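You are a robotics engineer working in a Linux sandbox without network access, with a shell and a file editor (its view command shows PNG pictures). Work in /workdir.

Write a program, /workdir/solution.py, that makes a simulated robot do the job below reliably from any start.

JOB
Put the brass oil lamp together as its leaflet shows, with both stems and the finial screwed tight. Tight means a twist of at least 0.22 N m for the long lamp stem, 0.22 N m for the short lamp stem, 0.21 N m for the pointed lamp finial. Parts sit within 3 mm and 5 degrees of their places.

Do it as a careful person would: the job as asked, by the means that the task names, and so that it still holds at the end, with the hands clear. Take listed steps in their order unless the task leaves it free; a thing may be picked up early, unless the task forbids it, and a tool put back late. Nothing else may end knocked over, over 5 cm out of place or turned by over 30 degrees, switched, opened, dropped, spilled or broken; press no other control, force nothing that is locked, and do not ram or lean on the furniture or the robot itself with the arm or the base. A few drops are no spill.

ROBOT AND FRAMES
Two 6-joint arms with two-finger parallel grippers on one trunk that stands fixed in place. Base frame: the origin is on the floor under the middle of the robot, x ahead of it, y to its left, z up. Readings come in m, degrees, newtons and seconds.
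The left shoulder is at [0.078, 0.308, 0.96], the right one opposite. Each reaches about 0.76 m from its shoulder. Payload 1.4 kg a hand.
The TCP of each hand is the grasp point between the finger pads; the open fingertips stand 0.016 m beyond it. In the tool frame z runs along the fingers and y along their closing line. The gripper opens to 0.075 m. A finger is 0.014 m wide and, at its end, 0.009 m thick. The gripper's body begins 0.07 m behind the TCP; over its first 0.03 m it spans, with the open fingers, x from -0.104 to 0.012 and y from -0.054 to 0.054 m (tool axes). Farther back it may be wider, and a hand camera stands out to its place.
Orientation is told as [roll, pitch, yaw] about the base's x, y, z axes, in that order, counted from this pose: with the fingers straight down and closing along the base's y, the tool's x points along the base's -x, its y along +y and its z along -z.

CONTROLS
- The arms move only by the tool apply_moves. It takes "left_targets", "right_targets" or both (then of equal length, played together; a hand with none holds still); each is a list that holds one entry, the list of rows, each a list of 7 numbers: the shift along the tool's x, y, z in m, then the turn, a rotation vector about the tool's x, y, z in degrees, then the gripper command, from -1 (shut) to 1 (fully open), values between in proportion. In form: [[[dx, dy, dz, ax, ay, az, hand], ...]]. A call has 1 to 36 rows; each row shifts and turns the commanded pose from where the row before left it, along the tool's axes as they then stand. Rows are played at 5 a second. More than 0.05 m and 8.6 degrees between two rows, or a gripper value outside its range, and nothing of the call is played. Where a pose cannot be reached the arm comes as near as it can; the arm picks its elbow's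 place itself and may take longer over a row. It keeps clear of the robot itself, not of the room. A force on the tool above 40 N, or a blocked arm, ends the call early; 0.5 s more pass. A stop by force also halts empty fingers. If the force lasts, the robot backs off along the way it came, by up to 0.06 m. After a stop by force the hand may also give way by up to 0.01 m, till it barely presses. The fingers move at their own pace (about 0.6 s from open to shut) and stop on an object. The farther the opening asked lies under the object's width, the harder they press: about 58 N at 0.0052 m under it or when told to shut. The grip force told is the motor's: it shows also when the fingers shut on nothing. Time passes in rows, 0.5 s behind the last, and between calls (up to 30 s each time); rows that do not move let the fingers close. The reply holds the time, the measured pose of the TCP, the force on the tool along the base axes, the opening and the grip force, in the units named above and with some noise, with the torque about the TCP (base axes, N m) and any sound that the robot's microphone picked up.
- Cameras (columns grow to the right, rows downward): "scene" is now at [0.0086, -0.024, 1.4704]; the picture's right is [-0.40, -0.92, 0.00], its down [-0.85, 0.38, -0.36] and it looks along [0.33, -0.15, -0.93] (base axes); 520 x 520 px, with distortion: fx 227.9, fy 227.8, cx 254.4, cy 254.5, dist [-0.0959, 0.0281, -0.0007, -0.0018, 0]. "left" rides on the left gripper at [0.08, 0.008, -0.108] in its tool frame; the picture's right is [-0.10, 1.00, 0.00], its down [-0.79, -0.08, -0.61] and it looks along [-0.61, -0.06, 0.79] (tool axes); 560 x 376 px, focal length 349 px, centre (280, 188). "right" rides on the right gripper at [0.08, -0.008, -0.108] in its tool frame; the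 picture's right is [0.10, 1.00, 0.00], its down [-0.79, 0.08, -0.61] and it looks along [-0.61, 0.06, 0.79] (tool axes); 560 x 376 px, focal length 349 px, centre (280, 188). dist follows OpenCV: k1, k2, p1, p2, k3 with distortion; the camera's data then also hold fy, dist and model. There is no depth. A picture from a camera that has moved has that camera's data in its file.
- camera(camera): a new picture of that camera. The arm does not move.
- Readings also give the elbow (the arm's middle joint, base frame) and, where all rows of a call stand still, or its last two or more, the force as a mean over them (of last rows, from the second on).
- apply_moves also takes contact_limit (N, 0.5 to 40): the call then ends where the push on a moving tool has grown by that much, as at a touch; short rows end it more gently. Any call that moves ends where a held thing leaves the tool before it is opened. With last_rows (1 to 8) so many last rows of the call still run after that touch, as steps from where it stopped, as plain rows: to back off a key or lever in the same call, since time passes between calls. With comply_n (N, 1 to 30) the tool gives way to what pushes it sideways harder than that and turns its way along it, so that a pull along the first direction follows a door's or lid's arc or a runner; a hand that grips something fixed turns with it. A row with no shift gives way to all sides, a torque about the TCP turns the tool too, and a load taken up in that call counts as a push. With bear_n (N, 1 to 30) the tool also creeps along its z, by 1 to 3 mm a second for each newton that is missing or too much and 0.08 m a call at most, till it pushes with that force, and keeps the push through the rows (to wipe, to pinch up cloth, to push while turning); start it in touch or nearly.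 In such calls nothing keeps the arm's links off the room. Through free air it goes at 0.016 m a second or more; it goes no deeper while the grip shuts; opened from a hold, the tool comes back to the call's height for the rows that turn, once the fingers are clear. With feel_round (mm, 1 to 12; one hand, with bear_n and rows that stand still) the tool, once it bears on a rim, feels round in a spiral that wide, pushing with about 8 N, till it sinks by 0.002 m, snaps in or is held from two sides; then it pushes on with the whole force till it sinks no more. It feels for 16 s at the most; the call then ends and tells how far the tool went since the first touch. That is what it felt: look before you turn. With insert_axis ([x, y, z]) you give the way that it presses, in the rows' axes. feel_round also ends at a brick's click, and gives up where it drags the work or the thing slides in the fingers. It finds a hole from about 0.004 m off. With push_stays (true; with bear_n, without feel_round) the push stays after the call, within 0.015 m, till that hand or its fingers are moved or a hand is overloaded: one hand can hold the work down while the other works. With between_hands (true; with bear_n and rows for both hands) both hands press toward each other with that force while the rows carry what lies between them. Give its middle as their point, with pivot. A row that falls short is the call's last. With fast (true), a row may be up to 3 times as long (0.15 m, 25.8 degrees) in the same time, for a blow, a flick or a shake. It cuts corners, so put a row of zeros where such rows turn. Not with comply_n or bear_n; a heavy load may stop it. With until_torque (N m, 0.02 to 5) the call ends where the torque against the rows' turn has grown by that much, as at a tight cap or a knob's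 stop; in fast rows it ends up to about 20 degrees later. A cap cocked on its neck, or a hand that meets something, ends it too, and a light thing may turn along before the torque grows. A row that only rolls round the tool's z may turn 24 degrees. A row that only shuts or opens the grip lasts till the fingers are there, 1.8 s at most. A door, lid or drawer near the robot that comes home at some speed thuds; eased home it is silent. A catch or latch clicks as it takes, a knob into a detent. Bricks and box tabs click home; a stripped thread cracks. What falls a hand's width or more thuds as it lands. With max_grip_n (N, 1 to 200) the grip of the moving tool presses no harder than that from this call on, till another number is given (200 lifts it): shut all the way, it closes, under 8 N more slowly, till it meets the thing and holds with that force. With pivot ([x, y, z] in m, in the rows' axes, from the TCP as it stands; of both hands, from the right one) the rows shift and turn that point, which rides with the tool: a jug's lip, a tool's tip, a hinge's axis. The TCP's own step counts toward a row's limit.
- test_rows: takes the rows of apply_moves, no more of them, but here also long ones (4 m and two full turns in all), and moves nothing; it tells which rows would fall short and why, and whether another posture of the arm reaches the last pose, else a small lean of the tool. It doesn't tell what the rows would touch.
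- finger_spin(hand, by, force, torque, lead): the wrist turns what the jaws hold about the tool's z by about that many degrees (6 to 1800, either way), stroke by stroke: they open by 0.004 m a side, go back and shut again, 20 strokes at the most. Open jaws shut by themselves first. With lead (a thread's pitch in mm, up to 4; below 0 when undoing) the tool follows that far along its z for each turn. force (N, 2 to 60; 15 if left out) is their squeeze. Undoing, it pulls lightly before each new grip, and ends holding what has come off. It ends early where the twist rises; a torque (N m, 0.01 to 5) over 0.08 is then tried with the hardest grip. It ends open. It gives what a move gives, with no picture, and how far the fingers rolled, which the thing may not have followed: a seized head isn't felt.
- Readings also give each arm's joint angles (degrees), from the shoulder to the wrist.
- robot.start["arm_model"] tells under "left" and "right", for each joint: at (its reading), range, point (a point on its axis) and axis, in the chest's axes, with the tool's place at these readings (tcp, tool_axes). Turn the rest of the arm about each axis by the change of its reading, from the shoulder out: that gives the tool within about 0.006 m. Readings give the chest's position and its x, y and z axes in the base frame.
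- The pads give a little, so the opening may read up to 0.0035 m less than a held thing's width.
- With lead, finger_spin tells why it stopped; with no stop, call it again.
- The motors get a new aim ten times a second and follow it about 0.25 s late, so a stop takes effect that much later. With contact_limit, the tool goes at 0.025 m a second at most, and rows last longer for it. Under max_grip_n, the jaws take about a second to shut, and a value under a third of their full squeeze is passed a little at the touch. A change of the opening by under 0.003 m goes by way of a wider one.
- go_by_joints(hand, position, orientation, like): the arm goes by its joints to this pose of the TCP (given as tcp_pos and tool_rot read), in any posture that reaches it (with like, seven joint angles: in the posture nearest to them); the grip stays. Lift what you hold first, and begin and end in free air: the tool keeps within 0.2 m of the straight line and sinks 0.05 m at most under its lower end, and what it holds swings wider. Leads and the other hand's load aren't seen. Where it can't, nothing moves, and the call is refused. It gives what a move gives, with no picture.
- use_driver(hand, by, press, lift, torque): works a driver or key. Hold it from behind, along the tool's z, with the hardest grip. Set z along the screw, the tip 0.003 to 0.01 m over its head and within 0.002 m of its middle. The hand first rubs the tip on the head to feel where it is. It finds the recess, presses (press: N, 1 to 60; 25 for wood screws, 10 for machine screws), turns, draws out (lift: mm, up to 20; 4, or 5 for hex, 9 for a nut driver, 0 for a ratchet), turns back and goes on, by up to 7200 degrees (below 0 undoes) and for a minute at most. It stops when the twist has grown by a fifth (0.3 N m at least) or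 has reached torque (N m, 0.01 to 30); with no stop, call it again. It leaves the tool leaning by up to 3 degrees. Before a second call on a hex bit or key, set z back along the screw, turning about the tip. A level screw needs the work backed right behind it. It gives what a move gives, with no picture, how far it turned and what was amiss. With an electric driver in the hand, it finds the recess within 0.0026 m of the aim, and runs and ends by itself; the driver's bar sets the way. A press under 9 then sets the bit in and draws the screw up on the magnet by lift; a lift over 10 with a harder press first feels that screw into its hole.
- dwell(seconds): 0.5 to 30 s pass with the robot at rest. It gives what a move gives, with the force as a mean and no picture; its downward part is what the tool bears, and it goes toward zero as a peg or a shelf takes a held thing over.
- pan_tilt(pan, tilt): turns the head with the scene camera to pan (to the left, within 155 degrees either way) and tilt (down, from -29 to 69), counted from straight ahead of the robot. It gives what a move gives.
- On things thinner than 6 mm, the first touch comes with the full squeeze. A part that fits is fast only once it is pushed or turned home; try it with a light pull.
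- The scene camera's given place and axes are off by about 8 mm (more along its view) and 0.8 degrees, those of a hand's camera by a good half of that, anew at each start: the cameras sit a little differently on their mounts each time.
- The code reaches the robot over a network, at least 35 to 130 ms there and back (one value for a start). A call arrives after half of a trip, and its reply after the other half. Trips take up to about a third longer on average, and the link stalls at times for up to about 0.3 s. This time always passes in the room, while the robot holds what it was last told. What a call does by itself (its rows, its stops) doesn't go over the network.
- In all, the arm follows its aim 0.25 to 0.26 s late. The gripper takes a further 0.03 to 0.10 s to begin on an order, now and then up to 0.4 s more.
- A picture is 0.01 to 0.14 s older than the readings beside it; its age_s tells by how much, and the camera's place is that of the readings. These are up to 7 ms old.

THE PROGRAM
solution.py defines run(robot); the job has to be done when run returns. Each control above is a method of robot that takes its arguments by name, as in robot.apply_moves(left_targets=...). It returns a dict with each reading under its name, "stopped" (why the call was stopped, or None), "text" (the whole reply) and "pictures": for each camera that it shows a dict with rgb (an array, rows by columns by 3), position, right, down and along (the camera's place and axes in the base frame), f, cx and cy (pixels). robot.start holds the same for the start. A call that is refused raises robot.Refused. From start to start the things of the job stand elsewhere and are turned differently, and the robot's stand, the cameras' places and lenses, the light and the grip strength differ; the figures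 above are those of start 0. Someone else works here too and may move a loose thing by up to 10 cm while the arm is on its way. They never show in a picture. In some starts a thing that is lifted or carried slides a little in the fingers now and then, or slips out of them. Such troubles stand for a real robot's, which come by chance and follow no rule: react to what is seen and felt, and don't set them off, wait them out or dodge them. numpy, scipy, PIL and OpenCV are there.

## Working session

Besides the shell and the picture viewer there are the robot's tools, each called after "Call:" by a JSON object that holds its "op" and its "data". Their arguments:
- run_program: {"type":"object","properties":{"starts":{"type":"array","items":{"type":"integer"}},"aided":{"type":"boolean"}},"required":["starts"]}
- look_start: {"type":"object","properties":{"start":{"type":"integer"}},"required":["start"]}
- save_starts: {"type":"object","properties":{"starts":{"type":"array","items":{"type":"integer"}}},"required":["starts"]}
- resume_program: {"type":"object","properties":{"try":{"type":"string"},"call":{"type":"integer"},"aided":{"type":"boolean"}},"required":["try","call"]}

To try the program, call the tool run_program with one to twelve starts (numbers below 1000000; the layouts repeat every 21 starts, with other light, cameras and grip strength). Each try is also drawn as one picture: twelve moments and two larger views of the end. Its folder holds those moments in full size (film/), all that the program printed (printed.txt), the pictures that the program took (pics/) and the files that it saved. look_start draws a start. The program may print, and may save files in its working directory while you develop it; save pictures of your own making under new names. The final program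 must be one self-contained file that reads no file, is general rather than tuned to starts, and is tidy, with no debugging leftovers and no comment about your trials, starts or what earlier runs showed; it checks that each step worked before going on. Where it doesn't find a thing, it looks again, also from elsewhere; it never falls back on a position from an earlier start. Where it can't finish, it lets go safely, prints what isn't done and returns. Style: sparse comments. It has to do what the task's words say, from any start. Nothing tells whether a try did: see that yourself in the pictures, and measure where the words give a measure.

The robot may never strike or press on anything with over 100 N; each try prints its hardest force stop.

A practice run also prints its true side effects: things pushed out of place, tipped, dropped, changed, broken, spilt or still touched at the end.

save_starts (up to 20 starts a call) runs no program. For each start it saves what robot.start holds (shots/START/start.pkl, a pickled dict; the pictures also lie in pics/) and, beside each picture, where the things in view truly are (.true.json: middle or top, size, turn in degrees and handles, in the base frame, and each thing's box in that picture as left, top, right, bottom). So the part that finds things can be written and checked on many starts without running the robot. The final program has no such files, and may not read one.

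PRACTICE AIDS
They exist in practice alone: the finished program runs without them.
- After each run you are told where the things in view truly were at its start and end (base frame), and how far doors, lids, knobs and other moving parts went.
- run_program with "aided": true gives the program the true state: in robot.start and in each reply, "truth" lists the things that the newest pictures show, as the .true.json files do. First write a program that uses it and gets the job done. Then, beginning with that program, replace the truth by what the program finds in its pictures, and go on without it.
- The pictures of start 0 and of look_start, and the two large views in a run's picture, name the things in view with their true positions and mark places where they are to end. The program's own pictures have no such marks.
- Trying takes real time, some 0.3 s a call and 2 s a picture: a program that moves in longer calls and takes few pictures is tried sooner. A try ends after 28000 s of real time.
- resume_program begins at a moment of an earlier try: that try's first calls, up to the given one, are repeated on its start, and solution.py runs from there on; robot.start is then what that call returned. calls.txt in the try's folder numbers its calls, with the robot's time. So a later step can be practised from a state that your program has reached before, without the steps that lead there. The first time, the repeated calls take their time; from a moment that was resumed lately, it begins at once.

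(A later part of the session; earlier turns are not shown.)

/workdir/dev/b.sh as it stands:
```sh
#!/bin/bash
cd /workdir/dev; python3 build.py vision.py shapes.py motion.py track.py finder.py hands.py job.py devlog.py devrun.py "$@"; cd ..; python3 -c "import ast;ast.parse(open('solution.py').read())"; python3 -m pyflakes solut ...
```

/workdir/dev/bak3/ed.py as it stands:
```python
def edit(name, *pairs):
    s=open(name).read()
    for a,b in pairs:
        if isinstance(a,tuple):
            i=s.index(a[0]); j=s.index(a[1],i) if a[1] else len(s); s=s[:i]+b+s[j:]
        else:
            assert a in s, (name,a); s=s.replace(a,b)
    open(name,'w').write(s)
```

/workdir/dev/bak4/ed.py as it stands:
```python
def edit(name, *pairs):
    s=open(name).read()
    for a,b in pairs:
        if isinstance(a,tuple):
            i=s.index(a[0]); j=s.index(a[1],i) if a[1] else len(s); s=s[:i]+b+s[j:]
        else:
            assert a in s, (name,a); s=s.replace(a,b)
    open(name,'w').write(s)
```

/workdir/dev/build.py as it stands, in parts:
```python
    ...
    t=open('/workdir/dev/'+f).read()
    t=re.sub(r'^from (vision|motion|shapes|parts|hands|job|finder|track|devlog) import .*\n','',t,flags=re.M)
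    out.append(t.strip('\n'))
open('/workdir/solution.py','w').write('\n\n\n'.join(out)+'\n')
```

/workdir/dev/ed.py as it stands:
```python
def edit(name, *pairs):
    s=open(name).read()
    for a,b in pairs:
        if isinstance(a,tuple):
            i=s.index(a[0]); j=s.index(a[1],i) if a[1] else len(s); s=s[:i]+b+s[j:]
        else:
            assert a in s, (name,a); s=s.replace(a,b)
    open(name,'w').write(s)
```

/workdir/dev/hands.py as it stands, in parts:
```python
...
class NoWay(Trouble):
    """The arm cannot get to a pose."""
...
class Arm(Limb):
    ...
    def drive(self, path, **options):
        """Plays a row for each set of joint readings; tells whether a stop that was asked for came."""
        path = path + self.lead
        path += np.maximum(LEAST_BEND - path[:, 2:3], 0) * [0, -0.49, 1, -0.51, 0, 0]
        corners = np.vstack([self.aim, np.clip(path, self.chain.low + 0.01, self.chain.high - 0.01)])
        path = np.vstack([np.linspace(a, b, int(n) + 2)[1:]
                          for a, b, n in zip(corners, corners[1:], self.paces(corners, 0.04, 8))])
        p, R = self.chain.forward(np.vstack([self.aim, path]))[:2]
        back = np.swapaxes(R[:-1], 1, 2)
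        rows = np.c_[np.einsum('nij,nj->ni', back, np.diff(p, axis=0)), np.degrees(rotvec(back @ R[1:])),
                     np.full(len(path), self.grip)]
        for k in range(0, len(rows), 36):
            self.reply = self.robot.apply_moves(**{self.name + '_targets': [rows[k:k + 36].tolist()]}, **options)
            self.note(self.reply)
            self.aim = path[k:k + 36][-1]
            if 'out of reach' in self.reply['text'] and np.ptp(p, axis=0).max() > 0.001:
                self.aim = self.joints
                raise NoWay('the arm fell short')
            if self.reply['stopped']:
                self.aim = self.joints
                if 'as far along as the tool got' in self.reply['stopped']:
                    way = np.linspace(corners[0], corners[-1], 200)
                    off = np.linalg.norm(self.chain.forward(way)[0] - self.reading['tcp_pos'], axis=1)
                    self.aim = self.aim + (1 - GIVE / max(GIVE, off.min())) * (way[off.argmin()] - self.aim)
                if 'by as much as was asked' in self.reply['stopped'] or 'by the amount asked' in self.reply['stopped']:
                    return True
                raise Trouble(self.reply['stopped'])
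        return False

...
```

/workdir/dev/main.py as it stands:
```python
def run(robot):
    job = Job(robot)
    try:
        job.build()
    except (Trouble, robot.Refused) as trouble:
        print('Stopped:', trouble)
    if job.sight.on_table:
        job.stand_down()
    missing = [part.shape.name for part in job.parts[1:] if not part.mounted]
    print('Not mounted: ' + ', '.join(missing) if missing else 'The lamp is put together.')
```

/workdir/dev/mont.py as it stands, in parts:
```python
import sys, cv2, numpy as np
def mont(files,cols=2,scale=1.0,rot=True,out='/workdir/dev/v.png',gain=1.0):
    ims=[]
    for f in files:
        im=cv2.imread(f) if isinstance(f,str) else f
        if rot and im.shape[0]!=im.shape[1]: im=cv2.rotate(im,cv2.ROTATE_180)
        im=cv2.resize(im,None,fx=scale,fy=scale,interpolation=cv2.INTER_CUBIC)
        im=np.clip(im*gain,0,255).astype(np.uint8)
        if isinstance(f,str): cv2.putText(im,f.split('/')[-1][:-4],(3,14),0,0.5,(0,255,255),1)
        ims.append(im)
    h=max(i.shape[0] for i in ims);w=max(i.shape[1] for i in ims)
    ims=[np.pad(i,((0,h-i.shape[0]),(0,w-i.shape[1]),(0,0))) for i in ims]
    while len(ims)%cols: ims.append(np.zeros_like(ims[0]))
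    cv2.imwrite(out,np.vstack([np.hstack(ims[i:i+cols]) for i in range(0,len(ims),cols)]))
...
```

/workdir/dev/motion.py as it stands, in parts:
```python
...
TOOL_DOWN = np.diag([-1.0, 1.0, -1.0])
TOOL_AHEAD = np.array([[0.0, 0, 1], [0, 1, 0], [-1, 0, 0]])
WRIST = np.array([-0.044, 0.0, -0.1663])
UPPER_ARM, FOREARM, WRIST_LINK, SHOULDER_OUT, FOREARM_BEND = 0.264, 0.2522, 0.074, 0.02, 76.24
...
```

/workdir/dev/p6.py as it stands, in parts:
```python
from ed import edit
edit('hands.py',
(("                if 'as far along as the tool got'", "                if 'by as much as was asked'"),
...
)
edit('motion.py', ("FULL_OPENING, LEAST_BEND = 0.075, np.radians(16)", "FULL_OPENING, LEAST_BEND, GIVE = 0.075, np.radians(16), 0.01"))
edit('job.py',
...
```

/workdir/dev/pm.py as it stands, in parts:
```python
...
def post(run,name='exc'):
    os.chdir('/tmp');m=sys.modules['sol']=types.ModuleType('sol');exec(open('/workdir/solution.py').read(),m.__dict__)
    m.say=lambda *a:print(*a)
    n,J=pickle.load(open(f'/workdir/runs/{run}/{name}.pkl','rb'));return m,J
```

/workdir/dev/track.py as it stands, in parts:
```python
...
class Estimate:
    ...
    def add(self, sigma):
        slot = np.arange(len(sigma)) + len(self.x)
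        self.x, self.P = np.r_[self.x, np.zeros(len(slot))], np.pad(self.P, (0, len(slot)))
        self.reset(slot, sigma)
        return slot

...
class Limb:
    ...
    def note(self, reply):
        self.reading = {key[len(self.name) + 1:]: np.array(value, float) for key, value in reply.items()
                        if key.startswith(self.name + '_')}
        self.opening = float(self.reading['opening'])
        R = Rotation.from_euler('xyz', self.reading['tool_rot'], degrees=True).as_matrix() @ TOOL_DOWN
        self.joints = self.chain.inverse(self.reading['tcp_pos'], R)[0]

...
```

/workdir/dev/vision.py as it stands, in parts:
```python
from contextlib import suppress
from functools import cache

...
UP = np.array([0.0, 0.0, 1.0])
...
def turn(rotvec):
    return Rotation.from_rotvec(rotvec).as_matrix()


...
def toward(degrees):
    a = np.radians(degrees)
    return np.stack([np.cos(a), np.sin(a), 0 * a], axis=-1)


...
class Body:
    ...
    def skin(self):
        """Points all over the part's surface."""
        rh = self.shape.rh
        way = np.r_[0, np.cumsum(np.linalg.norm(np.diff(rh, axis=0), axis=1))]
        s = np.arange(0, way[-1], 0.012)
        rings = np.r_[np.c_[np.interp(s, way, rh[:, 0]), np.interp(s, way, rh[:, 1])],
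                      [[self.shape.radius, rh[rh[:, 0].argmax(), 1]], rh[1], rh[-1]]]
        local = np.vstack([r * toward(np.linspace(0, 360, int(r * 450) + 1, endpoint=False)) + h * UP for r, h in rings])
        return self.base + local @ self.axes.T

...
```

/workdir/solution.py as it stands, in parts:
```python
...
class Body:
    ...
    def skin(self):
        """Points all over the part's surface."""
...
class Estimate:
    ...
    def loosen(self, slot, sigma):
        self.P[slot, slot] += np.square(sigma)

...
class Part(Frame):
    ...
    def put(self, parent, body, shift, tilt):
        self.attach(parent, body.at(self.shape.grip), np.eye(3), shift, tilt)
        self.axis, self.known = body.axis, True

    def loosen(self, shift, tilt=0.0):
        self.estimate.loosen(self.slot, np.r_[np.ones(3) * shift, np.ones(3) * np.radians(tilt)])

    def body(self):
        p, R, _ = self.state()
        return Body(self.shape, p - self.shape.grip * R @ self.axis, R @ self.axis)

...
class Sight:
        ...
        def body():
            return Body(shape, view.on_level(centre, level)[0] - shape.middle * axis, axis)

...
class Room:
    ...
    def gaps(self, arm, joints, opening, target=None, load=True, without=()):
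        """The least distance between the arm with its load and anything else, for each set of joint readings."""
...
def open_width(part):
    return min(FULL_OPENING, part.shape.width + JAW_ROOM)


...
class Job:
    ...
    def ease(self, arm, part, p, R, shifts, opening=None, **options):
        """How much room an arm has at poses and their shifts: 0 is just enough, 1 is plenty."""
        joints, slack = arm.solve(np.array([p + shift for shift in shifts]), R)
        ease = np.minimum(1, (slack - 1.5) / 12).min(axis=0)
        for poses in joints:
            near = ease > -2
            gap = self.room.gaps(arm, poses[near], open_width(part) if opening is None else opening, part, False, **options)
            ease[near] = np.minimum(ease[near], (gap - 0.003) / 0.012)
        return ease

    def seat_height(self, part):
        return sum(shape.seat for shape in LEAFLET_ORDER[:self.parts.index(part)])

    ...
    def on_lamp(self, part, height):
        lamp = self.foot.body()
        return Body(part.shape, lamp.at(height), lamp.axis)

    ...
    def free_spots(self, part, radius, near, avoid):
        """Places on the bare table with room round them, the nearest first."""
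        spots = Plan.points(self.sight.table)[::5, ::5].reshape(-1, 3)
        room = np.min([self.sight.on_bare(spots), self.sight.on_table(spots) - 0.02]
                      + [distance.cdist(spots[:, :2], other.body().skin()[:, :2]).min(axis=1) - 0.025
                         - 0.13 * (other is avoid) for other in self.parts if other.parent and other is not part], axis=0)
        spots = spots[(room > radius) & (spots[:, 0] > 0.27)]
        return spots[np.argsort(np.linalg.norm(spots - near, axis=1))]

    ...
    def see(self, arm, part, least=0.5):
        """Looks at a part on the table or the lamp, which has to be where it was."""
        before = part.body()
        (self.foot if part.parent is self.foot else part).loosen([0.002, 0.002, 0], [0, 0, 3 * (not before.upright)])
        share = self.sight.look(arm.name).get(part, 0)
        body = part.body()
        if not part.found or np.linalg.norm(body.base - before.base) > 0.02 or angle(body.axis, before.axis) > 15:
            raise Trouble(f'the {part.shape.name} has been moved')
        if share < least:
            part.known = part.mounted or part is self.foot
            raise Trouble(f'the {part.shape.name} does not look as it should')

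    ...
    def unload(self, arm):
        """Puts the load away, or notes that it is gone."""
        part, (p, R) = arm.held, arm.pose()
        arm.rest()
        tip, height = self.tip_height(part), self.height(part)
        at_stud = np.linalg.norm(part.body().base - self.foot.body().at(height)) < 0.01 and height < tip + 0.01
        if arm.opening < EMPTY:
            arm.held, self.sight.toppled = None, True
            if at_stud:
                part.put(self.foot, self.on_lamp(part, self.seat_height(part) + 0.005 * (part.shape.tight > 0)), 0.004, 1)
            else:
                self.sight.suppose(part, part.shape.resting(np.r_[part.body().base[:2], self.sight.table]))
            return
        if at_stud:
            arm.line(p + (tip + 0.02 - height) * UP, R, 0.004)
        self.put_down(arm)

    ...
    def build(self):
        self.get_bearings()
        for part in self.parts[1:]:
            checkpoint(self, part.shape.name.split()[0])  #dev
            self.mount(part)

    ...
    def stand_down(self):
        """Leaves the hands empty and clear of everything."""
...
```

```bash
cd /workdir/dev; cat > p9.py <<'EOF'
from ed import edit
edit('vision.py', ('from contextlib import suppress\n', '''"""Puts the brass oil lamp together: drip dish, long stem, bead, short stem, oil dish and finial go on the foot in turn.

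The outlines of the parts in every picture correct one joint estimate of the parts, the cameras and the arms.
"""
from contextlib import suppress
'''))
edit('motion.py', ("TOOL_AHEAD = np.array([[0.0, 0, 1], [0, 1, 0], [-1, 0, 0]])\n", ''))
edit('hands.py', ("""            self.reply = self.robot.apply_moves(**{self.name + '_targets': [rows[k:k + 36].tolist()]}, **options)
            self.note(self.reply)
""", """            try:
                reply = self.robot.apply_moves(**{self.name + '_targets': [rows[k:k + 36].tolist()]}, **options)
            except self.robot.Refused as refusal:
                raise NoWay(f'a move was refused: {refusal}') from refusal
            self.note(reply)
            self.reply = reply  #dev
"""), ("self.reply['text']", "reply['text']"), ("self.reply['stopped']", "reply['stopped']"))
open('main.py','w').write('''def run(robot):
    job = Job(robot)
    try:
        job.build()
    except Trouble as trouble:
        print('Stopped:', trouble)
    if job.sight.on_table:
        job.stand_down()
    missing = [part.shape.name for part in job.parts[1:] if not part.mounted]
    print('Not mounted: ' + ', '.join(missing) if missing else 'The lamp is put together.')
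''')
EOF
python3 p9.py; grep -n "TOOL_AHEAD\|\.reply" vision.py shapes.py motion.py track.py finder.py hands.py job.py
cat > final.py <<'EOF'
import re,ast,collections,builtins
out=[]
for f in 'vision shapes motion track finder hands job main'.split():
    t=open('/workdir/dev/'+f+'.py').read()
    t=re.sub(r'^from (vision|motion|shapes|parts|hands|job|finder|track|devlog) import .*\n','',t,flags=re.M)
    t=re.sub(r'^.*#dev[ ]*(\n|$)','',t,flags=re.M)
    out.append(t.strip('\n'))
src='\n\n\n'.join(out)+'\n'
tree=ast.parse(src)
open('/workdir/solution.py','w').write(src)
print(len(src.split('\n')),'lines; long:',[i+1 for i,l in enumerate(src.split('\n')) if len(l)>120])
loads=collections.Counter(n.id for n in ast.walk(tree) if isinstance(n,ast.Name) and isinstance(n.ctx,ast.Load))
attrs=collections.Counter(n.attr for n in ast.walk(tree) if isinstance(n,ast.Attribute) and isinstance(n.ctx,ast.Load))
defined=set(dir(builtins))
for n in ast.walk(tree):
    if isinstance(n,(ast.FunctionDef,ast.ClassDef)):
        defined.add(n.name)
        if not loads[n.name] and not attrs[n.name] and not n.name.startswith('__'): print('unused def',n.name)
    if isinstance(n,ast.Name) and not isinstance(n.ctx,ast.Load):
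        defined.add(n.id)
        if not loads[n.id] and not attrs[n.id] and n.id!='_': print('unused name',n.id,n.lineno)
    if isinstance(n,ast.arg): defined.add(n.arg)
    if isinstance(n,ast.ExceptHandler) and n.name: defined.add(n.name)
    if isinstance(n,ast.alias):
        defined.add(n.asname or n.name)
        if not loads[n.asname or n.name]: print('unused import',n.name)
    if isinstance(n,ast.Attribute) and isinstance(n.ctx,ast.Store) and not attrs[n.attr]: print('unused attr',n.attr,n.lineno)
    if isinstance(n,ast.FunctionDef):
        l={m.id for m in ast.walk(n) if isinstance(m,ast.Name) and isinstance(m.ctx,ast.Load)}
        s={m.id for m in ast.walk(n) if isinstance(m,ast.Name) and isinstance(m.ctx,ast.Store)}|{a.arg for a in n.args.args}
        if s-l-{'_','self'}: print('unused local',n.name,s-l-{'_','self'})
print('undefined',set(loads)-defined)
EOF
python3 final.py
```

```text
hands.py:44:            self.reply = reply  #dev
1792 lines; long: [139, 1303, 1348, 1718]
undefined set()
```

```bash
cd /workdir/dev; cat > p10.py <<'EOF'
from ed import edit
edit('vision.py', ("""        local = np.vstack([r * toward(np.linspace(0, 360, int(r * 450) + 1, endpoint=False)) + h * UP for r, h in rings])
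""", """        local = np.vstack([r * toward(np.linspace(0, 360, int(r * 450) + 2)[:-1]) + h * UP for r, h in rings])
"""))
edit('job.py', ("""        for poses in joints:
            near = ease > -2
            gap = self.room.gaps(arm, poses[near], open_width(part) if opening is None else opening, part, False, **options)
""", """        opening = open_width(part) if opening is None else opening
        for poses in joints:
            near = ease > -2
            gap = self.room.gaps(arm, poses[near], opening, part, False, **options)
"""), ("""        (self.foot if part.parent is self.foot else part).loosen([0.002, 0.002, 0], [0, 0, 3 * (not before.upright)])
""", """        (self.foot if part.parent is self.foot else part).loosen([0.002, 0.002, 0], [0, 0, 3 * (not before.upright)])
"""), ("""                part.put(self.foot, self.on_lamp(part, self.seat_height(part) + 0.005 * (part.shape.tight > 0)), 0.004, 1)
""", """                fallen = self.on_lamp(part, self.seat_height(part) + 0.005 * (part.shape.tight > 0))
                part.put(self.foot, fallen, 0.004, 1)
"""))
edit('main.py', ("except Trouble as trouble", "except Exception as trouble"))
EOF
python3 p10.py; python3 final.py; sed -n 1348,1350p ../solution.py; awk 'length>120{print NR": "$0}' ../solution.py; grep -n "#" ../solution.py
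```

```text
1794 lines; long: [1349]
undefined set()
                      + [distance.cdist(spots[:, :2], other.body().skin()[:, :2]).min(axis=1) - 0.025
                         - 0.13 * (other is avoid) for other in self.parts if other.parent and other is not part], axis=0)
        spots = spots[(room > radius) & (spots[:, 0] > 0.27)]
1349:                          - 0.13 * (other is avoid) for other in self.parts if other.parent and other is not part], axis=0)
406:# The edge of one finger as its hand's camera sees it, from the outer base round the tip; y counts from the pad.
1197:    # Finding things
1287:    # Planning
1353:    # Handling
1473:    # Mounting
1594:    # Getting at things
```

```bash
cd /workdir/dev; cat > p11.py <<'EOF'
from ed import edit
edit('job.py', ("""        room = np.min([self.sight.on_bare(spots), self.sight.on_table(spots) - 0.02]
                      + [distance.cdist(spots[:, :2], other.body().skin()[:, :2]).min(axis=1) - 0.025
                         - 0.13 * (other is avoid) for other in self.parts if other.parent and other is not part], axis=0)
""", """        room = np.minimum(self.sight.on_bare(spots), self.sight.on_table(spots) - 0.02)
        for other in self.parts:
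            if other.parent and other is not part:
                gap = distance.cdist(spots[:, :2], other.body().skin()[:, :2]).min(axis=1)
                room = np.minimum(room, gap - (0.155 if other is avoid else 0.025))
"""))
EOF
python3 p11.py; python3 final.py; cp ../solution.py final_v1.py
```

```text
1796 lines; long: []
undefined set()
```

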